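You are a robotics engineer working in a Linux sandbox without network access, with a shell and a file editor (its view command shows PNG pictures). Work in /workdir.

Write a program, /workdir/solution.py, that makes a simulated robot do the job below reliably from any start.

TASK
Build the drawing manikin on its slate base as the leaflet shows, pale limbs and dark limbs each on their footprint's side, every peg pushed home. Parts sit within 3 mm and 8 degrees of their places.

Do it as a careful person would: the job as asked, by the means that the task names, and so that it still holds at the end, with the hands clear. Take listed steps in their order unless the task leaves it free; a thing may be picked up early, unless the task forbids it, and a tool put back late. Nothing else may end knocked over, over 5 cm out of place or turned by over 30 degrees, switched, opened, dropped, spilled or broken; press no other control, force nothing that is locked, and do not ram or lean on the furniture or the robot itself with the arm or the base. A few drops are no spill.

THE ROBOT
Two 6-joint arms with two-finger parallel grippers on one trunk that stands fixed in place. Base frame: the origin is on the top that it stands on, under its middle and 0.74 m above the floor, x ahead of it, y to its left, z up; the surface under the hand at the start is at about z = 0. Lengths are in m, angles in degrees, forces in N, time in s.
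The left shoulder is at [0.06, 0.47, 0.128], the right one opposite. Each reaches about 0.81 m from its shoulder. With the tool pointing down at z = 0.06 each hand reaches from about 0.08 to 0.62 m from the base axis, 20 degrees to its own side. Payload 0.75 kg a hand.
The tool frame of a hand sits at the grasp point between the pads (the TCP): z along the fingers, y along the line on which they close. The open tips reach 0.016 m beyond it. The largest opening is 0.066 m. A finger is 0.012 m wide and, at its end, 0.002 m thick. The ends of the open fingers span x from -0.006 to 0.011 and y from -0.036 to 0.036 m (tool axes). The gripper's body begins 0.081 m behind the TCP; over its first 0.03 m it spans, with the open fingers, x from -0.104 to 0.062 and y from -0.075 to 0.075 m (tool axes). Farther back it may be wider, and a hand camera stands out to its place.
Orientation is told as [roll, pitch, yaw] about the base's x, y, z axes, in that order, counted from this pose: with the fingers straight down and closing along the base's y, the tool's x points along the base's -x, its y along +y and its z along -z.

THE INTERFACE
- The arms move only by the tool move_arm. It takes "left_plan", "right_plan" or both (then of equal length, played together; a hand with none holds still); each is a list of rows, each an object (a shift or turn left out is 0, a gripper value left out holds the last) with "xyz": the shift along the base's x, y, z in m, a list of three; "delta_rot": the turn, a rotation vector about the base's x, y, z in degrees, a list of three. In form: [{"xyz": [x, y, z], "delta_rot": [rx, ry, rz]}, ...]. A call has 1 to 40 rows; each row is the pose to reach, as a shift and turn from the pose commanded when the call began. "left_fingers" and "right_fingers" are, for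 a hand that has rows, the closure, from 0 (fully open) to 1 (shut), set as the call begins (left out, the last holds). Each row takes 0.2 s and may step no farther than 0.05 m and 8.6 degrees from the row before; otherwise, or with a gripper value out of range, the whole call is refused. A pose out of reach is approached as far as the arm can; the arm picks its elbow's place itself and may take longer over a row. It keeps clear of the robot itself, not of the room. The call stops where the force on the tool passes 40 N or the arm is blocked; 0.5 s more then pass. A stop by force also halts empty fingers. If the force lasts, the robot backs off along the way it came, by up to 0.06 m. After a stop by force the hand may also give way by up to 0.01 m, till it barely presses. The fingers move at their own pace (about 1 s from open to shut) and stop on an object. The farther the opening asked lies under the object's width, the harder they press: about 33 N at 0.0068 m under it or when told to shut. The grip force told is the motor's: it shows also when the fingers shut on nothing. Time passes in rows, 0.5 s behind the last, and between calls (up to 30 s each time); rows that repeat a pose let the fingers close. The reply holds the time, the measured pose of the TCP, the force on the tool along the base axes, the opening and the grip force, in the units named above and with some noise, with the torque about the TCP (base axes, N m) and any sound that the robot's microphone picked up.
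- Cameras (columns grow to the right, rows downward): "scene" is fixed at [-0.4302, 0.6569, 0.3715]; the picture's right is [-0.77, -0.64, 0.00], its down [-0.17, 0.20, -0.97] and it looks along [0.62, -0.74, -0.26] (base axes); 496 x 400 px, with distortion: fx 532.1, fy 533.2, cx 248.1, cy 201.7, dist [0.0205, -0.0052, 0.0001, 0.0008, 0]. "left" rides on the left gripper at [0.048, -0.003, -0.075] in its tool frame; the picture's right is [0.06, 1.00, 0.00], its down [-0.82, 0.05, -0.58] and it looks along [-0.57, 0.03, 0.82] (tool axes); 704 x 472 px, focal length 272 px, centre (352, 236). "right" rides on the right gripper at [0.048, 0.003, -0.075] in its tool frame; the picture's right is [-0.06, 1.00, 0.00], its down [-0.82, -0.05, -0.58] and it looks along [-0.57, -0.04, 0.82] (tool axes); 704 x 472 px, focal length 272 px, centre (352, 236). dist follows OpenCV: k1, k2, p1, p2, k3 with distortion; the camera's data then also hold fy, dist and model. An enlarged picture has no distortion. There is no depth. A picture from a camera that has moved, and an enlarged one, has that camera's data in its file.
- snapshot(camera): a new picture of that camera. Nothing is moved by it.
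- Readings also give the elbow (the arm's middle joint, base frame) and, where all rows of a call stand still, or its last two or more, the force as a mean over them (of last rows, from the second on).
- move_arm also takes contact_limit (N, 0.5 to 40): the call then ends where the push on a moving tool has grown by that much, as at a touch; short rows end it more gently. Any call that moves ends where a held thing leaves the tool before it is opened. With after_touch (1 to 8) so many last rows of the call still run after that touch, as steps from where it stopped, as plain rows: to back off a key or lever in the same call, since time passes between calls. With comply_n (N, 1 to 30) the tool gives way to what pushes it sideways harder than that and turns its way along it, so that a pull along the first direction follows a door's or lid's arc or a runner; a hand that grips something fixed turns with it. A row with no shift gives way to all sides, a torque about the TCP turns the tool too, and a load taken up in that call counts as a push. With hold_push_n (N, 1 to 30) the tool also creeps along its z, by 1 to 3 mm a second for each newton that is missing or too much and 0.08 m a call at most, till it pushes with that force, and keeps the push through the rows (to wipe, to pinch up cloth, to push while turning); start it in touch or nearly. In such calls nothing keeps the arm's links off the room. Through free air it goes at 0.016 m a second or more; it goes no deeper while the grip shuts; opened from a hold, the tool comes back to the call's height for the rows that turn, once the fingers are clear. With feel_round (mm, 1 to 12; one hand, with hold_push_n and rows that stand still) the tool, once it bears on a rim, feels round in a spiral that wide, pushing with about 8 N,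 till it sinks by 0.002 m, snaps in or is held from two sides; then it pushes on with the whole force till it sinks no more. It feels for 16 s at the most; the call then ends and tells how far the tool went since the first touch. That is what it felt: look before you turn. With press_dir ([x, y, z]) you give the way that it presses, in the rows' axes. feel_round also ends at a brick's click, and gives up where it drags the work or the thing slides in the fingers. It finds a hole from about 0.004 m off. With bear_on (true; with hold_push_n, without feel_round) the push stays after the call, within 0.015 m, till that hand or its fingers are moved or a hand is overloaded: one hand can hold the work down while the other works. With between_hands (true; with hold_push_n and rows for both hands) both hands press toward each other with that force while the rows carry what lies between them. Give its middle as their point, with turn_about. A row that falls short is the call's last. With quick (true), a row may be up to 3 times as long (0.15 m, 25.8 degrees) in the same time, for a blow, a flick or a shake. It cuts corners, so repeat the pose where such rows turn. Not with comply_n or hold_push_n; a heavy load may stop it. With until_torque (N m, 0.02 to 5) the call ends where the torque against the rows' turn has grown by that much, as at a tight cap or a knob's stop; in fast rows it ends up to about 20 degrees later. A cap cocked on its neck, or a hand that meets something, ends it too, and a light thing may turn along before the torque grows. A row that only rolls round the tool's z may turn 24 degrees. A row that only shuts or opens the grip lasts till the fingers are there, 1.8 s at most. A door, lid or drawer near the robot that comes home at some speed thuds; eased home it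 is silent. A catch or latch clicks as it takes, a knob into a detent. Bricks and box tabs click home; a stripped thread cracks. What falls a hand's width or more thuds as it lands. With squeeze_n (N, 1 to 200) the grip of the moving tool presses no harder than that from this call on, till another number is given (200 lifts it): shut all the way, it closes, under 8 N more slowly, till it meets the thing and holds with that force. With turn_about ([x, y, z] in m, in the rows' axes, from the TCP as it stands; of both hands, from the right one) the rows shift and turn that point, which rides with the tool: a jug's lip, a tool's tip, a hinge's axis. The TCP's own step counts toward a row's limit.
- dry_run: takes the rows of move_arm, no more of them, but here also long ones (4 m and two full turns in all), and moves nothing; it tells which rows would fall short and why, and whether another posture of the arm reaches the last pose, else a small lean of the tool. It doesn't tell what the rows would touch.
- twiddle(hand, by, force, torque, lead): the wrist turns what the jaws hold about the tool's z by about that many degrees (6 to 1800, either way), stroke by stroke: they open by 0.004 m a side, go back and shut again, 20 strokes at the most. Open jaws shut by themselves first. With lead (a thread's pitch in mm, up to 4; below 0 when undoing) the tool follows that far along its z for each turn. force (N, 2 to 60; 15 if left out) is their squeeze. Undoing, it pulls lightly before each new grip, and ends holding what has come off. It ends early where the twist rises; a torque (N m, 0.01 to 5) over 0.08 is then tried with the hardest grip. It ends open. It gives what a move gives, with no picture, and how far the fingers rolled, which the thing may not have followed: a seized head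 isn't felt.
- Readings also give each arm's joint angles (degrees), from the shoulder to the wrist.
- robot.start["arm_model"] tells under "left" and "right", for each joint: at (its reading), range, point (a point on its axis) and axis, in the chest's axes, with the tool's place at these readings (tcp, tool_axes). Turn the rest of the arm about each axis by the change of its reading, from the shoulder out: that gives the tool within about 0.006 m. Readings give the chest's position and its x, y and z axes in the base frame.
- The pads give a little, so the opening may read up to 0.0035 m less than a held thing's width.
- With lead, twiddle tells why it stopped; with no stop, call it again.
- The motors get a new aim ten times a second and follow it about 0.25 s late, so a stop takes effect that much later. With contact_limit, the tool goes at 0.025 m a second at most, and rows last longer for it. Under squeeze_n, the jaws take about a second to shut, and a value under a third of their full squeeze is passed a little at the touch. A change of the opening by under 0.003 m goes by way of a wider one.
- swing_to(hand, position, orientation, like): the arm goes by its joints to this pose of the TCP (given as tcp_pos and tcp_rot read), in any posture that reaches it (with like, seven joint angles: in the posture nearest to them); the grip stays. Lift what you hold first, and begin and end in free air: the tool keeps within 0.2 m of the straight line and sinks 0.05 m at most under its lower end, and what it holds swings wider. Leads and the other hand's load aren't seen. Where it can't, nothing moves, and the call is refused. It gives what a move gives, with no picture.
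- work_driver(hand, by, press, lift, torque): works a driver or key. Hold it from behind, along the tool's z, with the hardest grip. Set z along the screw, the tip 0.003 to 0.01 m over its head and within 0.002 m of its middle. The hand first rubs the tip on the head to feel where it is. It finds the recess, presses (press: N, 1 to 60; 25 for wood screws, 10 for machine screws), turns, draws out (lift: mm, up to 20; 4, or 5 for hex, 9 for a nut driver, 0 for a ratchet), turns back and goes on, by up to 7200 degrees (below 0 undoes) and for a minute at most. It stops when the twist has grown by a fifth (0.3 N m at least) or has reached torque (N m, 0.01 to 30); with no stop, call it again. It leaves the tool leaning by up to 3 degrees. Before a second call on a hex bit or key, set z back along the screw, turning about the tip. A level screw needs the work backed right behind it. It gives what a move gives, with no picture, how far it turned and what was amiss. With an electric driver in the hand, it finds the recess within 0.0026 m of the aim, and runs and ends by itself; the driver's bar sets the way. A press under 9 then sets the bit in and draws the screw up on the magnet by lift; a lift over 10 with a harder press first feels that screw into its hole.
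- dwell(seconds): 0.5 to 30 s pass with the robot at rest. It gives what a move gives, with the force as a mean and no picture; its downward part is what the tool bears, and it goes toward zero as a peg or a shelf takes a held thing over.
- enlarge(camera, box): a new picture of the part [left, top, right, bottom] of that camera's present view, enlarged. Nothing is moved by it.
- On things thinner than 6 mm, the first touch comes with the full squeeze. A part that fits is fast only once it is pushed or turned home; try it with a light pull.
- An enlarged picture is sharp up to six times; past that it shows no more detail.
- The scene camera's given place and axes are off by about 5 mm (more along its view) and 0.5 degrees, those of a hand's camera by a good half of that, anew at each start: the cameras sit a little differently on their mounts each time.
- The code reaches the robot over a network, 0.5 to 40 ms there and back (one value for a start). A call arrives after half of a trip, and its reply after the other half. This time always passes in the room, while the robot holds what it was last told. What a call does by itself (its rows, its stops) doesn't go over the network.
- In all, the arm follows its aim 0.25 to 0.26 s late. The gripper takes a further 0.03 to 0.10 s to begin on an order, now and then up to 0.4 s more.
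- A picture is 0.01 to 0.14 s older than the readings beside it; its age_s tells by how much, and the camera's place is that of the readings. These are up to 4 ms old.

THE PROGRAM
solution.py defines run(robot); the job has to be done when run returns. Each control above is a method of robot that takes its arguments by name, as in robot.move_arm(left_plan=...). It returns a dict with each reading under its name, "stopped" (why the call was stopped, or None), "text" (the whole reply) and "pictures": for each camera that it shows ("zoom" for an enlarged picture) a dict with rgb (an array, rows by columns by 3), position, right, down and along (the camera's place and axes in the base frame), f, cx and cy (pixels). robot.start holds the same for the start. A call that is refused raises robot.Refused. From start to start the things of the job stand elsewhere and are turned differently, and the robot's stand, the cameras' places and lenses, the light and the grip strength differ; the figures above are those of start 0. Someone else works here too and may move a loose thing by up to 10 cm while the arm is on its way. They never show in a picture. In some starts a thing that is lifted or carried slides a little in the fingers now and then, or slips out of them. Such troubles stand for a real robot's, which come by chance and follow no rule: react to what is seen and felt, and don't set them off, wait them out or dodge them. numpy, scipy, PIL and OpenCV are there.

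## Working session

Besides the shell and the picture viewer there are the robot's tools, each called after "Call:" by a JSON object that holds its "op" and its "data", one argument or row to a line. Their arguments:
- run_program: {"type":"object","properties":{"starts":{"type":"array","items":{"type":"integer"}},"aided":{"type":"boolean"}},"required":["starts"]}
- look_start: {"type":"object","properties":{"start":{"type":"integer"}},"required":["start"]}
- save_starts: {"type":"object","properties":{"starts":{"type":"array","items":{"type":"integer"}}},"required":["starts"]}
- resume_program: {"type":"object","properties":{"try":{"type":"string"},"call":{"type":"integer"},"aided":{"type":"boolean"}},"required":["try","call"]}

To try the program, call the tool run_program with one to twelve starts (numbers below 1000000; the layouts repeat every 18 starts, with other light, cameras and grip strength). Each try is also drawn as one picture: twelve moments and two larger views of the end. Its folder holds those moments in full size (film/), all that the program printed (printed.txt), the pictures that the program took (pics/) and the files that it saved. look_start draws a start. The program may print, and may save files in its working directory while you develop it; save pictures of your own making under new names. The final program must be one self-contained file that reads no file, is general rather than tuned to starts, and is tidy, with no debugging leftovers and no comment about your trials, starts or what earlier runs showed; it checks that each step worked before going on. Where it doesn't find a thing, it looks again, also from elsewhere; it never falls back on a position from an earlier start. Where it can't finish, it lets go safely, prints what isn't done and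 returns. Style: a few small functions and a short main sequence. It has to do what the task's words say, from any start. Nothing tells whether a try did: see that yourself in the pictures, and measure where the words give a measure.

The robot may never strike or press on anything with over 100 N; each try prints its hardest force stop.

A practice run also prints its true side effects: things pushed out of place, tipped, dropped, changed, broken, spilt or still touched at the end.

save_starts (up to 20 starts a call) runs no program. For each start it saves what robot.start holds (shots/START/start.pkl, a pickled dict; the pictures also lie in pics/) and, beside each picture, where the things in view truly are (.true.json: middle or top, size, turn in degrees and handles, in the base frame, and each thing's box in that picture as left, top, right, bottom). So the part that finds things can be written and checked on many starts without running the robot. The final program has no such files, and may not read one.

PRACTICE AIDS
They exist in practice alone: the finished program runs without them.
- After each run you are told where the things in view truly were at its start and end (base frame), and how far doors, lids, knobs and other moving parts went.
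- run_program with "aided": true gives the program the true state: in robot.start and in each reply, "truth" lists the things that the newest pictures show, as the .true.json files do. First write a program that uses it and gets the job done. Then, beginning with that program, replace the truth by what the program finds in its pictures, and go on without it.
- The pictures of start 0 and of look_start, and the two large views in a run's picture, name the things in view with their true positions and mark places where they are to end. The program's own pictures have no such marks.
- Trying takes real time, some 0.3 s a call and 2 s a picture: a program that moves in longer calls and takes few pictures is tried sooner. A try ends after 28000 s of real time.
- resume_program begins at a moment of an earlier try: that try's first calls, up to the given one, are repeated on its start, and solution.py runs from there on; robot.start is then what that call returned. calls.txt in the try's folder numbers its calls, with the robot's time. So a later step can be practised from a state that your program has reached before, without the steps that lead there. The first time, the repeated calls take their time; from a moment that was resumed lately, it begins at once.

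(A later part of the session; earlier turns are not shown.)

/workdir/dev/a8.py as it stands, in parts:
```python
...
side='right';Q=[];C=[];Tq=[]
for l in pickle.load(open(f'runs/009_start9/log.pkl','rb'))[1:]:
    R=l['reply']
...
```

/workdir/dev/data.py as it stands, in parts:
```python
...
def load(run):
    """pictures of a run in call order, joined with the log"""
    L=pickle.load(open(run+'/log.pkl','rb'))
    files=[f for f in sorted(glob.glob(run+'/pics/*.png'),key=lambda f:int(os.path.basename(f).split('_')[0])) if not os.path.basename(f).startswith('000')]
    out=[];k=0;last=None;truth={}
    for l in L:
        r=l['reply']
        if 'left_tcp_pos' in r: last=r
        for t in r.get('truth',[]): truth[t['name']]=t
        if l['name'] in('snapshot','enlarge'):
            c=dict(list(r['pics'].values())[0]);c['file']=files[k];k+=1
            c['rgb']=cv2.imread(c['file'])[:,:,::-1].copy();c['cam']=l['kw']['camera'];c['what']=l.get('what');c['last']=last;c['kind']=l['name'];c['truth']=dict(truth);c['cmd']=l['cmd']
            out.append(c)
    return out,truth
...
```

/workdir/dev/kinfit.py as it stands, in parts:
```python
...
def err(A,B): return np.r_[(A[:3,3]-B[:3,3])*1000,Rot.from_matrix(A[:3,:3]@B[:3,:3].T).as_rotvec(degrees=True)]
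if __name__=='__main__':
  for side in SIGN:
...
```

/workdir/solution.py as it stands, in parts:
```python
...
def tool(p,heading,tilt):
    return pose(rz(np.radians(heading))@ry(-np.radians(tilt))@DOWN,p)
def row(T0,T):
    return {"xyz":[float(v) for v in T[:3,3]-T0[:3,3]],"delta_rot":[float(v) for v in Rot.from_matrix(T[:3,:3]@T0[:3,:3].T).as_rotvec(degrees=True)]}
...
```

View /tmp/a.png

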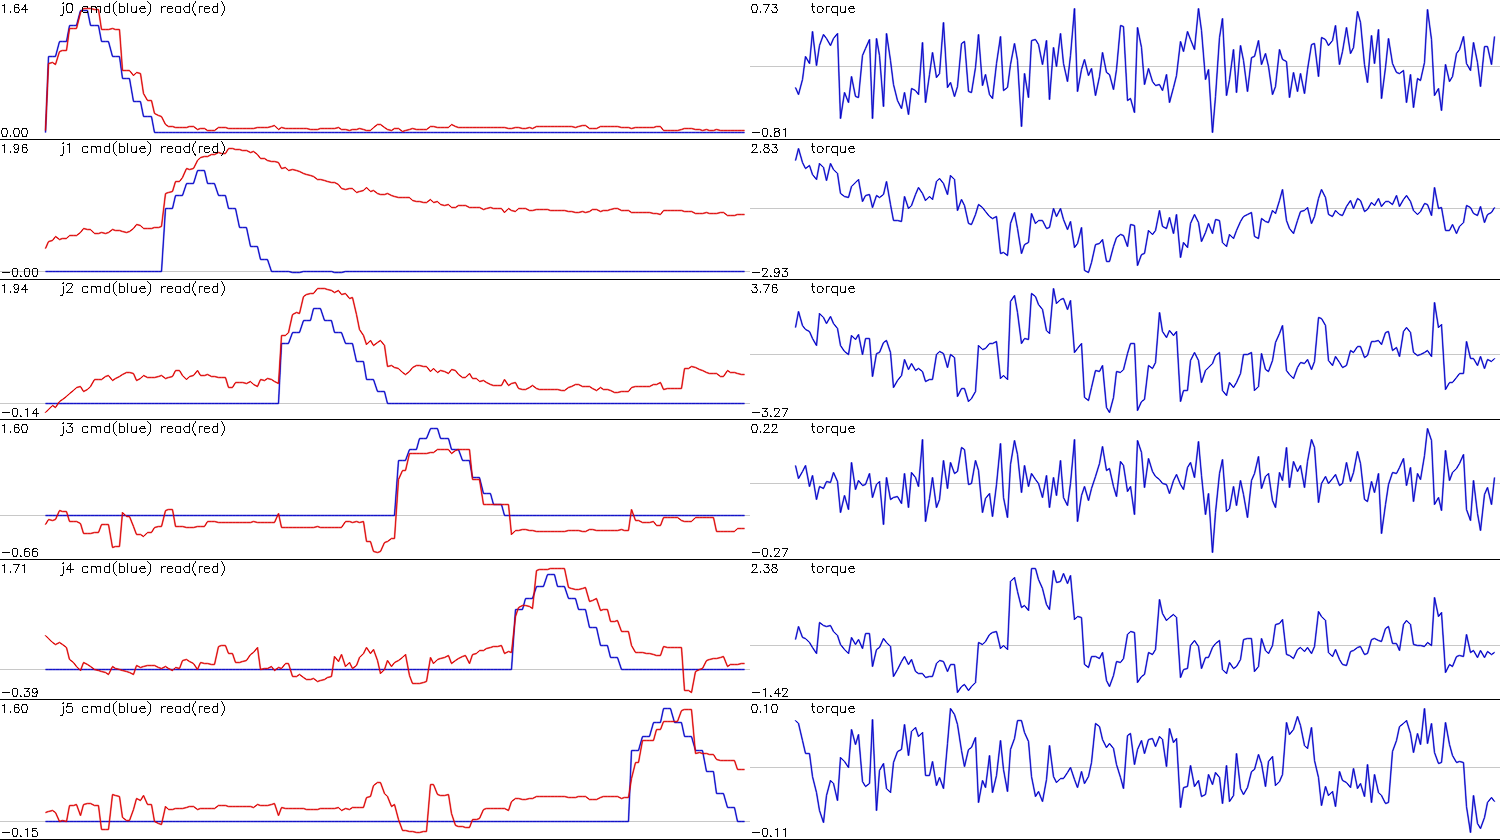

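```bash
cd /workdir; mkdir -p src
cat > src/10_geometry.py <<'EOF'
"""Builds the drawing manikin on its slate base, part by part, guided by the hand cameras."""
import cv2
import numpy as np
from scipy.interpolate import CubicSpline
from scipy.ndimage import gaussian_filter1d, maximum_filter1d
from scipy.spatial.transform import Rotation

MM = 0.001
DEG = np.pi / 180
SIDES = {"left": 1.0, "right": -1.0}


class Trouble(Exception):
    """A step did not work out."""


# ---------------------------------------------------------------- geometry

def pose(rotation=np.eye(3), position=(0, 0, 0)):
    frame = np.eye(4)
    frame[:3, :3], frame[:3, 3] = rotation, position
    return frame


def shift(x=0.0, y=0.0, z=0.0):
    return pose(position=(x, y, z))


def turn(x=0.0, y=0.0, z=0.0):
    return pose(cv2.Rodrigues(np.array([x, y, z], float))[0])


def nudge(six):
    """A small motion from three shifts and a rotation vector."""
    return pose(turn(*six[3:])[:3, :3], six[:3])


def inverse(frame):
    return pose(frame[:3, :3].T, -frame[:3, :3].T @ frame[:3, 3])


def apply(frame, points):
    return np.asarray(points) @ frame[:3, :3].T + frame[:3, 3]


def change(start, end):
    """Shift and rotation vector that lead from one pose to another."""
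    rotation = Rotation.from_matrix(end[:3, :3] @ start[:3, :3].T)
    return np.r_[end[:3, 3] - start[:3, 3], rotation.as_rotvec()]


def changed(start, six):
    return pose(turn(*six[3:])[:3, :3] @ start[:3, :3], start[:3, 3] + six[:3])


def yaw_of(frame):
    return np.arctan2(frame[1, 0], frame[0, 0])


def tool_pose(position, heading, tilt):
    """The fingers lean by tilt from straight down toward the heading; the camera is below."""
    return shift(*position) @ turn(z=heading) @ turn(y=np.pi - tilt)


# ---------------------------------------------------------------- arm kinematics

UPPER_ARM = np.array([0.05955, 0.0, 0.3])
FOREARM, WRIST_TO_TCP = 0.3, 0.1998
JOINT_RANGE = np.radians([[-170, -100, 20, -170, 12, -170], [170, 67, 172, 170, 122, 170]])


def shoulder(side):
    return np.array([0.06, 0.47 * SIDES[side], 0.128])


def forward(side, q):
    elbow = shift(*shoulder(side)) @ turn(z=q[0]) @ turn(y=q[1]) @ shift(*UPPER_ARM)
    wrist = elbow @ turn(y=q[2] - np.pi / 2) @ shift(FOREARM) @ turn(x=q[3]) @ turn(y=q[4])
    return wrist @ turn(x=q[5]) @ shift(WRIST_TO_TCP) @ turn(y=np.pi / 2)


def joints_for(side, tool):
    """Joint angles, elbow up, for a pose of the tool; the elbow is straight if it is too far."""
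    x, y, z = tool[:3, 3] - WRIST_TO_TCP * tool[:3, 2] - shoulder(side)
    reach, upper = np.linalg.norm([x, y, z]), np.linalg.norm(UPPER_ARM)
    crank = np.arctan2(UPPER_ARM[0], UPPER_ARM[2])
    cosines = [(upper**2 + reach**2 - FOREARM**2) / (2 * upper * reach),
               (upper**2 + FOREARM**2 - reach**2) / (2 * upper * FOREARM)]
    at_shoulder, at_elbow = np.arccos(np.clip(cosines, -1, 1))
    waist = np.arctan2(y, x)
    lift = np.arctan2(np.hypot(x, y), z) - at_shoulder - crank
    bend = np.pi - at_elbow + crank
    m = (turn(z=waist) @ turn(y=lift + bend - np.pi / 2)).T @ tool @ turn(y=-np.pi / 2)
    return np.array([waist, lift, bend, np.arctan2(m[1, 0], -m[2, 0]),
                     np.arccos(np.clip(m[0, 0], -1, 1)), np.arctan2(m[0, 1], m[0, 2])])


EOF
cat > src/20_shapes.py <<'EOF'
# ---------------------------------------------------------------- shapes of the kit
# A shape is a list of convex pieces, each a cloud of points. Measures are given in mm.
# A part's origin is the mouth of its socket, with z up and x toward the dark side.

_ANGLES = np.linspace(0, 2 * np.pi, 48, endpoint=False)
ROUND = np.stack([np.cos(_ANGLES), np.sin(_ANGLES)], 1)
SQUARE = np.array([[1.0, 1.0], [-1.0, 1.0], [-1.0, -1.0], [1.0, -1.0]])


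def loft(z, rx, ry=None, x=0, y=0, section=ROUND, smooth=False):
    """Rings of the given half widths and centres, stacked along z."""
    rings = np.stack(np.broadcast_arrays(z, rx, rx if ry is None else ry, x, y), 1).astype(float)
    if smooth:
        count = len(rings)
        rings = CubicSpline(np.arange(count), rings)(np.linspace(0, count - 1, 3 * count - 2))
    xy = rings[:, None, 1:3] * section + rings[:, None, 3:5]
    return np.dstack([xy, np.repeat(rings[:, :1], len(section), 1)]).reshape(-1, 3) * MM


def barrel(*args, **kwargs):
    return loft(*args, **kwargs, smooth=True)


def ball(z, radius, bottom, top, x=0):
    """A ball that is cut off flat below and above."""
    ends = np.arcsin(np.clip(np.array([bottom - z, top - z]) / radius, -1, 1))
    latitude = np.linspace(*ends, 15)
    return loft(z + radius * np.sin(latitude), radius * np.cos(latitude), x=x)


def slab(half_x, half_y, bottom, top, rounding):
    corners = loft([bottom + rounding, top - rounding], half_x - rounding, half_y - rounding,
                   section=SQUARE)
    bead = ball(0, rounding, -rounding, rounding)[::2]
    outward = np.sign(corners - corners.mean(0))
    return np.vstack([c + bead[(bead * o > -1e-9).all(1)] for c, o in zip(corners, outward)])


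def peg(z, x=0, length=10.5, section=ROUND):
    return loft([z, z + length - 1.3, z + length], [3, 3, 1.68], x=x, section=section)


_SHIN = barrel([0, 11.9, 25.8, 39.6, 52.4, 58.6, 62.1],
               [6.67, 7.66, 9.57, 11.05, 10.64, 9.47, 7.69]).reshape(-1, len(ROUND), 3)
SHAPES = {
    "foot": [barrel([0, 2.9, 7.2, 10.6, 15], [9.5, 10, 9.9, 8.95, 7.3],
                    [22.4, 23.25, 20.8, 14.65, 6.9], y=[-10.2, -9.9, -8.2, -3, 0.4]),
             ball(20.1, 8.45, 13.2, 26), peg(26)],
    "shin": [np.vstack(_SHIN[:4]), np.vstack(_SHIN[3:6]), np.vstack(_SHIN[5:]),
             ball(67.55, 9.2, 60, 74), peg(74)],
    "thigh": [barrel([0, 10, 25.1, 41.8, 55.3, 60.7, 64.1],
                     [8.33, 10.34, 12.41, 13.74, 13.07, 11.72, 9.63]),
              ball(70.3, 10.92, 61.5, 78), peg(78)],
    "pelvis": [barrel([0, 6.85, 16, 24.1, 30.2], [28, 29.84, 28.65, 24.07, 17.2],
                      [14.4, 17.2, 17.7, 15.75, 12.5]),
               ball(39.2, 15.43, 26.8, 50), peg(50, section=SQUARE)],
    "chest": [barrel([0, 14, 30.1, 45, 53, 59.1, 62.7],
                     [15.94, 22.04, 27.31, 28.37, 27.22, 18.45, 6.07],
                     [12.24, 15.58, 18.88, 18.31, 16.41, 12, 6.05]),
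              slab(53, 7, 32, 40, 3.1), peg(62),
              peg(40, 43, 15.3, SQUARE), peg(40, -43, 15.3, SQUARE)],
    "neck": [barrel([0, 4.7, 12.2, 18], [7.61, 9.13, 8.71, 6.95]), peg(18)],
    "head": [barrel([0, 8.1, 17.7, 28.6, 36.65, 42.2, 44.3],
                    [7.13, 11.92, 14.87, 16.01, 13.51, 8.21, 0.5])],
    "upper arm": [ball(9, 12, 0, 21),
                  barrel([9, 16.3, 25.7, 37.2, 46.9], [7.2, 8.64, 8.93, 7.98, 6.17],
                         y=9)[:, [2, 0, 1]],
                  ball(9, 9.47, 0, 15.5, x=54), peg(15.5, 54)],
    "forearm": [barrel([0, 8.35, 18.7, 32.1, 46], [7, 8.67, 8.7, 7.23, 5.74]),
                ball(50.8, 7.45, 44.8, 56), peg(56)],
    "hand": [barrel([0, 8.3, 17.6, 28.2, 34.7, 38.1], [6.05, 9.67, 10.92, 10.03, 6.81, 2.94],
                    [6.07, 6.62, 5.93, 4.31, 3.13, 1.89]),
             barrel([9, 16.1, 23], [3.24, 2.63, 2.03], x=[6.24, 12.07, 13.59])],
}
BASE_PIECES = [(slab(64.8, 54.9, 0, 22.1, 3.2), "slate"),
               (loft([22.2], 12.6, 26.25, x=-17, y=-10), "print"),
               (loft([22.2], 12.6, 26.25, x=17, y=-10), "print"),
               (peg(22, -17, 8.1, SQUARE), "pale"), (peg(22, 17, 8.1, SQUARE), "dark")]
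MAT_TOP = 9 * MM

# One finger in the tool's frame, with y counted from half the opening.
FINGER_BLADE = MM * np.array([[8.84, 0, 16.44], [-0.98, -0.1, 16.18], [8.62, 1.59, 17.09],
                              [-22.17, 5.83, -41.46], [19.08, 25.22, -35.99], [19.4, 7.9, -36]])
FINGER_KNUCKLE = loft([7, 38], 9, 15, x=14, y=-50)[:, [0, 2, 1]]


def finger_pieces(width, pieces=(FINGER_BLADE, FINGER_KNUCKLE)):
    return [((piece + [0, width / 2, 0]) * [1, side, 1], "finger")
            for piece in pieces for side in (1, -1)]


EOF
cat > src/30_vision.py <<'EOF'
# ---------------------------------------------------------------- seeing
# A body is a pair: its pieces, each with its tone, and its pose in the camera's frame.

LAYER = {"slate": 0, "print": 1, "pale": 2, "dark": 2, "finger": 3}
TONES = list(LAYER)


class View:
    """One picture with its lens."""

    def __init__(self, picture):
        self.image = cv2.GaussianBlur(np.asarray(picture["rgb"], np.float32), (0, 0), 0.6)
        self.size = np.array(self.image.shape[1::-1])
        self.focal = picture["f"]
        self.centre = np.array([picture["cx"], picture["cy"]]) - 0.5

    def pixels(self, points):
        return points[..., :2] / points[..., 2:] * self.focal + self.centre

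    def ray(self, pixel):
        return np.r_[(pixel - self.centre) / self.focal, 1.0]


def silhouettes(view, bodies):
    """The convex outlines of all pieces in view, from the back to the front."""
    found = []
    for number, (pieces, frame) in enumerate(bodies):
        for cloud, tone in pieces:
            points = apply(frame, cloud)
            points = points[points[:, 2] > 8 * MM]
            pixels = view.pixels(points)
            if len(points) > 2 and (pixels.max(0) > 0).all() and (pixels.min(0) < view.size).all():
                hull = cv2.convexHull(pixels.astype(np.float32), returnPoints=False)[:, 0]
                order = (LAYER[tone], -np.linalg.norm(points.mean(0)))
                found.append((order, number, TONES.index(tone), points[hull]))
    return [item[1:] for item in sorted(found, key=lambda item: item[0])]


def paint(view, hulls):
    """For each pixel the body and the tone that lie in front, counted from one."""
    labels = np.zeros((*view.size[::-1], 2), np.uint8)
    for number, tone, corners in hulls:
        polygon = np.round(view.pixels(corners) * 16).astype(np.int32)
        cv2.fillConvexPoly(labels, polygon, (number + 1, tone + 1), shift=4)
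    return labels


def walk_round(view, corners, gap):
    """Evenly spaced points on a convex outline, with their outward normals in the picture."""
    after = np.roll(corners, -1, 0)
    sides = view.pixels(after) - view.pixels(corners)
    lengths = np.hypot(*sides.T) + 1e-9
    way = np.r_[0, np.cumsum(lengths)]
    gap = min(gap, way[-1] / 16)
    stops = np.arange(gap / 2, way[-1], gap)
    i = np.searchsorted(way, stops) - 1
    share = ((stops - way[i]) / lengths[i])[:, None]
    share = share * corners[i, 2:] / (share * corners[i, 2:] + (1 - share) * after[i, 2:])
    normals = sides[i, ::-1] * [1, -1] / lengths[i, None]
    return corners[i] + share * (after[i] - corners[i]), normals


class Outline:
    """The points at which the bodies ought to show an edge in a view."""

    def __init__(self, view, bodies):
        hulls = silhouettes(view, bodies)
        labels = paint(view, hulls)
        rows = [np.zeros((0, 8))]
        for number, tone, corners in hulls:
            points, normals = walk_round(view, corners, 12 if TONES[tone] == "slate" else 5)
            pixels = view.pixels(points)
            framed = ((pixels > 5) & (pixels < view.size - 6)).all(1)
            points, normals, pixels = points[framed], normals[framed], pixels[framed]
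            inner, near, far = (labels[tuple(np.round(pixels + d * normals).astype(int).T[::-1])]
                                for d in (-1, 2, 4))
            clear = (inner == (number + 1, tone + 1)).all(1)
            for blocker in (tone + 1, TONES.index("finger") + 1):
                clear &= (near[:, 1] != blocker) & (far[:, 1] != blocker)
            weight = edge_trust(apply(inverse(bodies[number][1]), points), TONES[tone]) * clear
            tags = np.tile([number, tone], (len(points), 1))
            rows.append(np.c_[points, normals, weight, tags][weight > 0])
        rows = np.vstack(rows)
        self.view, self.points, self.normals = view, rows[:, :3], rows[:, 3:5]
        self.weight, self.body, self.tone = rows[:, 5], *rows[:, 6:].T.astype(int)

    def edges(self, reach):
        """Offsets along each normal, in half pixels, and how clear an edge lies at each."""
        offsets = np.arange(-reach - 4, reach + 4.1, 0.5)
        normals = self.normals[:, None, None]
        grid = (self.view.pixels(self.points)[:, None, None] + offsets[:, None, None] * normals
                + np.arange(-2, 3)[:, None] * normals[..., ::-1] * [-1, 1])
        colours = cv2.remap(self.view.image, grid.reshape(len(grid), -1, 2).astype(np.float32),
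                            None, cv2.INTER_LINEAR, borderMode=cv2.BORDER_REPLICATE)
        colours = colours.reshape(*grid.shape[:3], 3).mean(2)
        slope = np.linalg.norm(gaussian_filter1d(colours, 1.6, axis=1, order=1), axis=2)
        before, here, after = slope[:, 7:-9], slope[:, 8:-8], slope[:, 9:-7]
        peak = (here > before) & (here >= maximum_filter1d(slope, 7, axis=1)[:, 8:-8])
        fine = 0.25 * (before - after) / np.minimum(before - 2 * here + after, -1e-6)
        logs = np.log(gaussian_filter1d(colours, 1.2, axis=1) + 10)
        inside, step = logs[:, 4:-12], logs[:, 4:-12] - logs[:, 12:-4]
        contrast = step.mean(2) ** 2 + 27 * step.var(2)
        woody = np.clip((inside[..., 0] - inside[..., 2] - 0.05) / 0.2, 0.1, 1)
        woody[np.isin(self.tone, [TONES.index("slate"), TONES.index("finger")])] = 1
        return offsets[8:-8] + fine * peak, peak * woody * contrast / (contrast + 0.04)

    def match(self, blur):
        """For each point the offset of the likeliest edge and the belief in it."""
        if not len(self.points):
            return np.zeros(0), np.zeros(0)
        offsets, clarity = self.edges(int(3 * blur + 1))
        belief = clarity * np.exp(-0.5 * (offsets / blur) ** 2)
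        best = np.arange(len(belief)), belief.argmax(1)
        return offsets[best], belief[best]

    def levers(self):
        """How far each point moves along its normal as its body shifts and turns."""
        depth = self.points[:, 2:]
        along = -(self.normals * self.points[:, :2]).sum(1, keepdims=True) / depth
        push = np.hstack([self.normals, along]) * self.view.focal / depth
        return np.hstack([push, np.cross(self.points, push)])


def edge_trust(local, tone):
    """Rims that may lie in their own shadow count little; of a finger only the blade counts."""
    x, _, z = local.T
    if tone == "finger":
        return 1.0 * ((z > -18 * MM) | ((x < 0.33 * z - 6 * MM) & (z > -38 * MM)))
    return np.where(z < 1.5 * MM, 0.2, 1.0) * (0.5 if tone == "slate" else 1.0)


def motions(scene, guess, spread):
    """For each view, how its bodies shift and turn with one spread of each unknown."""
    def frames(values):
        return [np.array([frame for _, frame in bodies]) for _, bodies in scene(values)]

    undo = [np.linalg.inv(stack) for stack in frames(guess)]
    tried = [frames(guess + 1e-3 * step) for step in np.diag(spread)]
    result = []
    for i, back in enumerate(undo):
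        d = np.array([trial[i] for trial in tried]) @ back
        six = np.concatenate([d[..., :3, 3], d[..., [2, 0, 1], [1, 2, 0]]], axis=2) / 1e-3
        result.append(six.transpose(1, 2, 0))
    return result


def best_draw(outlines, slopes, start, reach):
    """The step, in spreads, that lays the most outline points on edges within reach."""
    clarity = np.vstack([o.edges(reach)[1] * o.weight[:, None] for o in outlines if len(o.points)])
    few = slice(None, None, len(clarity) // 300 + 1)
    clarity, slopes = np.pad(clarity[few], ((0, 0), (1, 1))), np.vstack(slopes)[few]
    rows, random = np.arange(len(slopes)), np.random.default_rng(0)
    steps = np.zeros((1, len(start)))
    scatter = np.eye(len(start))
    for blur in reach / 8 * 0.6 ** np.arange(4):
        drawn = random.normal(size=(3000, len(start))) @ scatter.T
        steps = np.vstack([steps, steps[random.integers(len(steps), size=3000)] + drawn])
        field = gaussian_filter1d(maximum_filter1d(clarity, int(3 * blur) | 1, axis=1), 1.5 * blur)
        field[:, [0, -1]] = 0
        columns = np.clip(np.round(2 * (steps @ slopes.T + reach)) + 1, 0, 4 * reach + 2)
        score = field[rows, columns.astype(int)].mean(1) - 0.003 * ((start + steps) ** 2).sum(1)
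        steps = steps[np.argsort(-score)[:25]]
        stiffness = slopes.T @ slopes / len(slopes) / (0.6 * blur) ** 2 + 2 * np.eye(len(start))
        scatter = np.linalg.cholesky(np.linalg.inv(stiffness))
    return steps[0]


def fit(scene, spread, guess=None, reach=0, blurs=(4, 2.5, 1.5, 1, 1)):
    """The unknowns that lay the outlines of a scene on the edges in its pictures.

    scene(unknowns) lists (view, bodies); the unknowns are expected within their spread of zero.
    With a reach (pixels) the outlines are first sought that far from where they are guessed.
    """
    spread = np.asarray(spread, float)
    guess = np.zeros(len(spread)) if guess is None else np.array(guess, float)
    for blur in (None,) * bool(reach) + tuple(blurs):
        outlines = [Outline(view, bodies) for view, bodies in scene(guess)]
        if not any(len(o.points) for o in outlines):
            break
        slopes = [np.einsum("ij,ijk->ik", o.levers(), motion[o.body])
                  for o, motion in zip(outlines, motions(scene, guess, spread))]
        if blur is None:
            guess += spread * best_draw(outlines, slopes, guess / spread, reach)
            continue
        stiffness, pull = np.eye(len(spread)), -guess / spread
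        for outline, slope in zip(outlines, slopes):
            offset, belief = outline.match(blur)
            weighted = slope.T * belief * outline.weight / blur**2
            stiffness, pull = stiffness + weighted @ slope, pull + weighted @ offset
        guess += spread * np.linalg.solve(stiffness, pull)
    return guess


def support(sights, numbers):
    """The share of these bodies' outlines that lies on edges, over a list of (view, bodies)."""
    found = total = 0.0
    for view, bodies in sights:
        outline = Outline(view, bodies)
        weight = outline.weight * np.isin(outline.body, numbers)
        found, total = found + weight @ outline.match(1.2)[1], total + weight.sum()
    return found / (total + 3)


EOF
cat > src/40_arm.py <<'EOF'
# ---------------------------------------------------------------- an arm and its camera

def read_pose(reply, side):
    rotation = Rotation.from_euler("xyz", reply[side + "_tcp_rot"], degrees=True).as_matrix()
    return pose(rotation, reply[side + "_tcp_pos"]) @ turn(y=np.pi)


def camera_pose(picture):
    axes = np.stack([picture["right"], picture["down"], picture["along"]], 1)
    return pose(Rotation.from_matrix(axes).as_matrix(), picture["position"])


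def straight(start, end, step=25 * MM, angle=6 * DEG):
    """Poses along a straight line, without its start."""
    six = change(start, end)
    count = int(max(np.linalg.norm(six[:3]) / step, np.linalg.norm(six[3:]) / angle)) + 1
    return [changed(start, six * (i + 1) / count) for i in range(count)]


class Arm:
    """Moves in true poses: it allows for the offsets of its joints and for how they trail."""

    def __init__(self, robot, side):
        self.robot, self.side = robot, side
        self.offset = np.zeros(6)
        self.lead = np.zeros(6)
        self.note(robot.start)
        self.command = self.goal = self.pose
        self.lens = View(robot.start["pictures"][side])
        self.mount = inverse(self.pose) @ camera_pose(robot.start["pictures"][side])

    def note(self, reply):
        self.joints = joints_for(self.side, read_pose(reply, self.side))
        self.width = reply[self.side + "_width"]
        self.force = np.array(reply.get(self.side + "_mean force",
                                        reply[self.side + "_contact_force"]))
        self.reply = reply

    @property
    def pose(self):
        return forward(self.side, self.joints + self.offset)

    def aim(self, goal):
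        """The pose to command so that the hand comes to the goal."""
        return forward(self.side, joints_for(self.side, goal) - self.offset + self.lead)

    def swing(self, goal):
        command = self.aim(goal)
        angles = Rotation.from_matrix((command @ turn(y=np.pi))[:3, :3]).as_euler("xyz", True)
        self.note(self.robot.swing_to(hand=self.side, position=command[:3, 3].tolist(),
                                      orientation=angles.tolist()))
        self.command, self.goal = command, goal

    def rows(self, goals):
        steps = [change(self.command, self.aim(goal)) for goal in goals]
        return [{"xyz": s[:3].tolist(), "delta_rot": np.degrees(s[3:]).tolist()} for s in steps]

    def play(self, goals, opening=None, **options):
        """Passes through these poses, one a row."""
        if opening is not None:
            options[self.side + "_fingers"] = float(np.clip(1 - opening / OPEN, 0, 1))
        for first in range(0, len(goals), 40):
            batch = goals[first:first + 40]
            self.note(self.robot.move_arm(**{self.side + "_plan": self.rows(batch)}, **options))
            self.command, self.goal = self.aim(batch[-1]), batch[-1]

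    def go(self, *goals, step=25 * MM, rest=0, **options):
        legs = zip((self.goal,) + goals, goals)
        path = [p for start, end in legs for p in straight(start, end, step)]
        self.play(path + [goals[-1]] * rest, **options)

    def learn_lead(self, gain=1.0):
        """Adds what the joints now lack to the lead of later commands."""
        lack = joints_for(self.side, self.goal) - self.offset - self.joints
        self.lead = np.clip(self.lead + gain * lack, -2.5 * DEG, 2.5 * DEG)

    def look(self, points=None, margin=12):
        """A picture from the hand, enlarged round these points of the tool's frame if any."""
        if points is None:
            view = View(self.robot.snapshot(camera=self.side)["pictures"][self.side])
        else:
            box = zoom_box(self.lens, apply(inverse(self.mount), points), margin)
            view = View(self.robot.enlarge(camera=self.side, box=box)["pictures"]["zoom"])
        view.joints, view.width, view.tool = self.joints, self.width, self.pose
        return view


def zoom_box(lens, points, margin):
    """A box of the picture's own shape that holds these points of the camera's frame."""
    pixels = np.clip(lens.pixels(np.maximum(points, [-9, -9, 10 * MM])), 0, lens.size)
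    share = np.clip(((np.ptp(pixels, axis=0) + 2 * margin) / lens.size).max(), 1 / 6, 0.95)
    half = share * lens.size / 2
    middle = np.clip((pixels.min(0) + pixels.max(0)) / 2, half, lens.size - half)
    return [int(round(edge)) for edge in (*(middle - half), *(middle + half))]


OPEN = 66 * MM
EOF
cat > dev/hook.py <<'EOF'

# ======== dev hook
import pickle as _pk, time as _tm, traceback as _tb
_LOG=[];_TXT=[];_OV=[]
np.set_printoptions(precision=2,suppress=True,linewidth=200)
def dbg(*a): _TXT.append('[%d] '%len(_LOG)+' '.join(('%.2f'%x if isinstance(x,(float,np.floating)) else str(x)) for x in a))
U6=np.r_[[1000]*3,[1/DEG]*3]
def overlay(view,bodies):
    im=(255*(np.clip(view.image,0,255)/255.)**0.8).astype('u1');o=Outline(view,bodies);b=o.match(1.2)[1]
    for p,w in zip(view.pixels(o.points),b): cv2.circle(im,(int(round(p[0])),int(round(p[1]))),1,(0,255,0) if w>0.35 else (255,0,0),-1)
    return im[:,:,::-1].copy()
_fit=fit
def fit(scene,spread,*a,**k):
    x=_fit(scene,spread,*a,**k)
    if _OVER[0]:
        for i,(v,b) in enumerate(scene(x)[-2:]): _OV.append((len(_LOG),cv2.imencode('.jpg',overlay(v,b),[1,80])[1]))
    return x
_OVER=[True]
class _Proxy:
    def __init__(s,r): s._r=r;s.start=r.start;s.Refused=r.Refused
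    def __getattr__(s,name):
        def call(**kw):
            t=_tm.time()
            try: r=getattr(s._r,name)(**kw)
            except s.Refused as e:
                _LOG.append(dict(name=name,kw=kw,refused=str(e)));dbg('REFUSED',name,e);raise
            d={k:v for k,v in r.items() if k!='pictures'}
            d['pics']={k:{a:b for a,b in v.items() if a!='rgb'} for k,v in r.get('pictures',{}).items()}
            _LOG.append(dict(name=name,kw=kw,reply=d,real=_tm.time()-t))
            odd={k:v for k,v in d.items() if v and k not in('text','t','truth','pics','taken') and not k.startswith(('left_','right_','chest','left joints','right joints')) and name not in('enlarge','dry_run')}
            if odd: dbg('NOTE',name,odd)
            return r
        return call
_run=run
def run(robot):
    t=_tm.time()
    try: _run(_Proxy(robot))
    except Exception: dbg(_tb.format_exc());print(_tb.format_exc()[-600:])
    finally:
        dbg('real',_tm.time()-t,'cpu',_tm.process_time())
        _pk.dump(dict(start=robot.start,log=_LOG),open('log.pkl','wb'));_pk.dump(_OV,open('ov.pkl','wb'));open('dbg.txt','w').write('\n'.join(_TXT)+'\n')
EOF
cat > mk.sh <<'EOF'
#!/bin/bash
# ./mk.sh [extra files]: development build with logging hook
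cd /workdir; cat src/*.py "$@" dev/hook.py > solution.py; python3 -c "import solution"
EOF
chmod +x mk.sh
cat > dev/x1.py <<'EOF'
CAL={'left':([-0.28,-0.57,0.36,-0.95,-1.88,-0.55],[-2.93,1.59,-1.68,0.18,0.38,0.08]),'right':([-2.78,-0.73,0.06,6.81,1.19,0.25],[-0.41,-3.12,-2.78,-0.11,-0.32,-0.22])}
def mkarm(robot,side):
    a=Arm(robot,side);a.offset=np.radians(CAL[side][0]);s=SIDES[side]
    al=np.array([-0.5737,0.0345*s,0.8183]);r=np.array([0.0602*s,0.9982,0]);R=np.stack([r,np.cross(al,r),al],1)
    a.mount=pose(Rotation.from_matrix(R).as_matrix(),[0.048,-0.003*s,-0.075])@nudge(np.array(CAL[side][1])/U6);return a
def pieces_of(kind,tone): return [(c,tone) for c in SHAPES[kind]]
def cloud(pieces): return np.vstack([c for c,_ in pieces])
def truepose(t,pieces):
    V=cloud(pieces);mid=(V.min(0)+V.max(0))/2;T=turn(z=t['yaw']*DEG);T[:3,3]=np.array(t['centre'])-T[:3,:3]@mid;T[2,3]=t['foot_top_z'][0];return T
def locate(arm,things,focus):
    """things: [(pieces,pose)] rigid group"""
    v=arm.look(apply(inverse(arm.pose),focus),25);c=shift(*focus.mean(0));Ci=inverse(v.tool@arm.mount)
    G=lambda x:c@nudge(x)@inverse(c)
    scene=lambda x:[(v,[(p,Ci@G(x)@T) for p,T in things]+[(finger_pieces(v.width),inverse(arm.mount))])]
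    x=fit(scene,np.array([4,4,3,.5,.5,2])/U6,reach=50);dbg('locate',x*U6,support(scene(x),range(len(things))))
    return G(x)
def pick(arm,pcs,T,gz,heading,tilt,depth=4*MM,xo=3*MM):
    G=lambda T:tool_pose(apply(T,[0,0,gz]),heading,tilt)@shift(-xo,0,-depth)
    arm.go(shift(z=0.12)@G(T),shift(z=0.04)@G(T)@shift(z=-0.03),opening=OPEN,rest=1)
    T=locate(arm,[(pcs,T)],apply(T,cloud(pcs)))@T
    arm.learn_lead();arm.go(shift(z=0.01)@G(T),step=.01,opening=0.05);arm.learn_lead()
    T=locate(arm,[(pcs,T)],apply(T,cloud(pcs)))@T
    for i in range(3):
        arm.go(G(T),step=.005);e=change(G(T),arm.pose);dbg('grasp err',e*U6)
        if np.linalg.norm(e[:3])<.001: break
        arm.learn_lead(0.8)
    arm.play([arm.goal]*6,opening=0);dbg('width',arm.width*1000,arm.reply[arm.side+'_grip_force'])
    H=inverse(arm.pose)@T
    arm.go(shift(z=0.02)@arm.goal,step=.008);arm.go(shift(z=0.1)@arm.goal)
    return H
def both(arm,pcs,H,things,seat,first=False):
    F=np.vstack([apply(H,cloud(pcs)[cloud(pcs)[:,2]<.05]),apply(inverse(arm.pose)@seat,loft([-25,0],15))])
    v=arm.look(F,20);Mi=inverse(arm.mount);Ci=inverse(v.tool@arm.mount)
    G=lambda x:seat@nudge(x[6:])@inverse(seat)
    scene=lambda x:[(v,[(pcs,Mi@nudge(x[:6])@H)]+[(p,Ci@G(x)@T) for p,T in things]+[(finger_pieces(v.width),Mi)])]
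    sd=np.array([1.5,1,1.5,2,3,2, 3,3,3,.4,.4,1])/U6;x=np.zeros(12)
    x[:6]=_fit(lambda y:scene(np.r_[y,x[6:]]),sd[:6],reach=30,blurs=(3,))
    x[6:]=_fit(lambda y:scene(np.r_[x[:6],y]),sd[6:],reach=40,blurs=(3,))
    x=fit(scene,sd,x);dbg('both',x*U6,support(scene(x),[0]),support(scene(x),range(1,len(things)+1)))
    return nudge(x[:6])@H,G(x)
def tr(arm,name):
    r=arm.robot.snapshot(camera='scene')
    return [(t['name'],t['centre'],t['yaw'],t['tilt'],t['foot_top_z']) for t in r['truth'] if t['name'] in(name,'manikin base')]
def zoom(robot,P,m=20):
    c=robot.start['pictures']['scene'];robot.enlarge(camera='scene',box=zoom_box(View(c),apply(inverse(camera_pose(c)),P),m))
def place(arm,name,pcs,H,things,seat,plen,round_=False):
    def goal(h):
        return shift(z=h)@seat@inverse(H)
    arm.go(goal(0.1),goal(plen+0.012),rest=1)
    for i,h in enumerate((7,3,2,2,2,2)):
        H,G=both(arm,pcs,H,things,seat);things[:]=[(p,G@T) for p,T in things];seat=G@seat
        e=change(seat,arm.pose@H);dbg('rel',e*U6,arm.force)
        if i>1 and np.hypot(*e[:2])<.0005: break
        arm.learn_lead(0.8);arm.go(goal(plen+h*MM),step=.003)
    for h in np.arange(plen-0.001,-0.0125,-0.002):
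        arm.go(goal(h),rest=2);dbg('down',h*1000,change(seat,arm.pose@H)*U6,arm.force,arm.width*1000)
        if arm.force[2]>25: break
    H,G=both(arm,pcs,H,things,seat);dbg('rel',change(G@seat,arm.pose@H)*U6,tr(arm,name))
    arm.go(arm.pose);arm.play([arm.goal]*4,opening=0.045);arm.go(arm.goal@shift(z=-0.06),step=.01);arm.go(shift(z=0.08)@arm.goal)
    dbg(tr(arm,name));zoom(arm.robot,apply(seat,cloud(pcs)))
    things.append((pcs,seat));return seat
def run(robot):
    th={t['name']:t for t in robot.start['truth']}
    arm=mkarm(robot,'left');arm.swing(tool_pose([0.12,0.22,0.2],-90*DEG,20*DEG))
    B=truepose(th['manikin base'],BASE_PIECES);things=[(BASE_PIECES,B)];seat=B@shift(-.017,0,.022)
    for kind,gz,tilt,plen,up in(('foot',20,20,8,26),('shin',43,30,10.5,74),('thigh',45,30,10.5,78)):
        pcs=pieces_of(kind,'pale');name='pale manikin '+kind;dbg('=====',name)
        H=pick(arm,pcs,truepose(th[name],pcs),gz*MM,-90*DEG,tilt*DEG)
        seat=place(arm,name,pcs,H,things,seat,plen*MM)@shift(z=up*MM)
EOF
cat > dev/ov.py <<'EOF'
"""ov.py run cols scale call call ... : overlays (last made at each call number) -> /tmp/a.png ; p<call> = raw picture of that call"""
import sys,pickle,cv2,numpy as np,glob,os
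def pic_files(run):
    L=pickle.load(open(run+'/log.pkl','rb'))['log']
    files=[f for f in sorted(glob.glob(run+'/pics/*.png'),key=lambda f:int(os.path.basename(f).split('_')[0])) if not os.path.basename(f).startswith('000')]
    return dict(zip([i+1 for i,l in enumerate(L) if l.get('reply',{}).get('pics')],files))
if __name__=='__main__':
    if os.path.exists('/tmp/a.png'): os.remove('/tmp/a.png')
    run=sorted(glob.glob('/workdir/runs/'+sys.argv[1]+'*'))[-1] if not os.path.isdir(sys.argv[1]) else sys.argv[1];cols=int(sys.argv[2]);sc=float(sys.argv[3])
    O=dict(pickle.load(open(run+'/ov.pkl','rb'))) if os.path.exists(run+'/ov.pkl') else {};F=pic_files(run) if os.path.exists(run+'/log.pkl') else {};ims=[]
    for a in sys.argv[4:]:
        if a[0]=='p': k=min(F,key=lambda k:abs(k-int(a[1:])));im=cv2.imread(F[k])
        elif a[0]=='f': k=a;im=cv2.imread(sorted(glob.glob(run+'/film/*'))[int(a[1:])])
        else: k=min(O,key=lambda k:abs(k-int(a)));im=cv2.imdecode(O[k],1)
        if im.shape[1]==704: im=im[::-1,::-1]
        c=np.zeros((472,704,3),'u1');s=min(472/im.shape[0],704/im.shape[1]);im=cv2.resize(im,None,fx=s,fy=s);c[:im.shape[0],:im.shape[1]]=im[:472,:704]
        c=cv2.resize(c,None,fx=sc,fy=sc,interpolation=cv2.INTER_AREA);cv2.putText(c,str(k),(3,14),0,.5,(0,255,255));ims.append(c)
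    while len(ims)%cols: ims.append(ims[0]*0)
    cv2.imwrite('/tmp/a.png',np.vstack([np.hstack(ims[i:i+cols]) for i in range(0,len(ims),cols)]))
EOF
./mk.sh dev/x1.py
```

```text
(no output)
```

Call:
{"op": "run_program", "data": {
  "starts": [9],
  "aided": true
}}

```text
start 9: the program ran to its end; ended at 16 s after 13 calls; force stops 0; side effects: doll pale foot is still touched; picture: runs/010_start9/film.png
truly, at the start (base frame, m): manikin base middle [0.154, 0.066, 0.015], turned -99.0 degrees; pale manikin upper arm middle [0.116, 0.267, 0.022], turned 90.0 degrees; pale manikin forearm middle [0.171, 0.193, 0.042], turned -90.0 degrees; pale manikin hand middle [0.061, 0.265, 0.028], turned -90.0 degrees; dark manikin upper arm middle [0.107, -0.186, 0.022], turned -93.0 degrees; dark manikin forearm middle [0.166, -0.116, 0.042], turned -93.0 degrees; dark manikin hand middle [0.052, -0.181, 0.028], turned 87.0 degrees; manikin pelvis middle [0.221, 0.333, 0.039], turned -90.0 degrees; pale manikin foot middle [0.051, 0.198, 0.027], turned -90.0 degrees; pale manikin shin middle [0.186, 0.258, 0.051], turned -90.0 degrees; pale manikin thigh middle [0.236, 0.198, 0.053], turned -90.0 degrees; dark manikin foot middle [0.045, -0.114, 0.027], turned -93.0 degrees; dark manikin shin middle [0.177, -0.181, 0.051], turned -93.0 degrees; dark manikin thigh middle [0.23, -0.124, 0.053], turned -93.0 degrees; manikin chest middle [0.208, -0.258, 0.045], turned -3.0 degrees; manikin neck middle [0.061, 0.338, 0.023], turned -90.0 degrees
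truly, at the end (base frame, m): manikin base middle [0.154, 0.066, 0.015], turned -99.0 degrees; pale manikin upper arm middle [0.117, 0.265, 0.022], turned 90.0 degrees; pale manikin forearm middle [0.173, 0.192, 0.042], turned -90.0 degrees; pale manikin hand middle [0.062, 0.263, 0.028], turned -90.0 degrees; dark manikin upper arm middle [0.107, -0.186, 0.022], turned -93.0 degrees; dark manikin forearm middle [0.166, -0.116, 0.042], turned -93.0 degrees; dark manikin hand middle [0.052, -0.181, 0.028], turned 87.0 degrees; manikin pelvis middle [0.221, 0.332, 0.039], turned -90.0 degrees; pale manikin foot middle [0.141, 0.086, 0.048], turned -108.0 degrees; pale manikin shin middle [0.187, 0.257, 0.051], turned -90.0 degrees; pale manikin thigh middle [0.238, 0.198, 0.053], turned -90.0 degrees; dark manikin foot middle [0.045, -0.114, 0.027], turned -93.0 degrees; dark manikin shin middle [0.177, -0.181, 0.051], turned -93.0 degrees; dark manikin thigh middle [0.23, -0.124, 0.053], turned -93.0 degrees; manikin chest middle [0.208, -0.258, 0.045], turned -3.0 degrees; manikin neck middle [0.062, 0.336, 0.023], turned -90.0 degrees
Proxy(robot))
         ~~~~^^^^^^^^^^^^^^^
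  File "solution.py", line 557, in run
    seat=place(arm,name,pcs,H,things,seat,plen*MM)@shift(z=up*MM)
         ~~~~~^^^^^^^^^^^^^^^^^^^^^^^^^^^^^^^^^^^^
  File "solution.py", line 539, in place
    H,G=both(arm,pcs,H,things,seat);things[:]=[(p,G@T) for p,T in things];seat=G@seat
        ~~~~^^^^^^^^^^^^^^^^^^^^^^^
  File "solution.py", line 524, in both
    sd=np.array([1.5,1,1.5,2,3,2, 3,3,3,.4,.4,1])/U6;x=np.zeros(12)
       ~~~~~~~~~~~~~~~~~~~~~~~~~~~~~~~~~~~~~~~~~~^~~
ValueError: operands could not be broadcast together with shapes (12,) (6,)
```

```bash
cd /workdir; cat $(ls -d runs/* | tail -1)/dbg.txt
```

```text
[1] ===== pale manikin foot
[3] locate [ 5.08  1.86  0.85 -0.16 -0.07  0.35] 0.90
[5] locate [ 0.31 -0.43 -0.49  0.18  0.18  0.13] 0.87
[6] grasp err [ 0.15 -0.91  1.48 -0.32 -0.02 -0.1 ]
[7] grasp err [ 0.25 -1.21  1.39 -0.42  0.09  0.26]
[8] grasp err [ 0.28 -1.21  1.29 -0.42  0.18  0.33]
[9] width 31.00 33.20
[13] Traceback (most recent call last):
  File "solution.py", line 594, in run
    try: _run(_Proxy(robot))
         ~~~~^^^^^^^^^^^^^^^
  File "solution.py", line 557, in run
    seat=place(arm,name,pcs,H,things,seat,plen*MM)@shift(z=up*MM)
         ~~~~~^^^^^^^^^^^^^^^^^^^^^^^^^^^^^^^^^^^^
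  File "solution.py", line 539, in place
    H,G=both(arm,pcs,H,things,seat);things[:]=[(p,G@T) for p,T in things];seat=G@seat
        ~~~~^^^^^^^^^^^^^^^^^^^^^^^
  File "solution.py", line 524, in both
    sd=np.array([1.5,1,1.5,2,3,2, 3,3,3,.4,.4,1])/U6;x=np.zeros(12)
       ~~~~~~~~~~~~~~~~~~~~~~~~~~~~~~~~~~~~~~~~~~^~~
ValueError: operands could not be broadcast together with shapes (12,) (6,) 

[13] real 16.36 cpu 0.83
```

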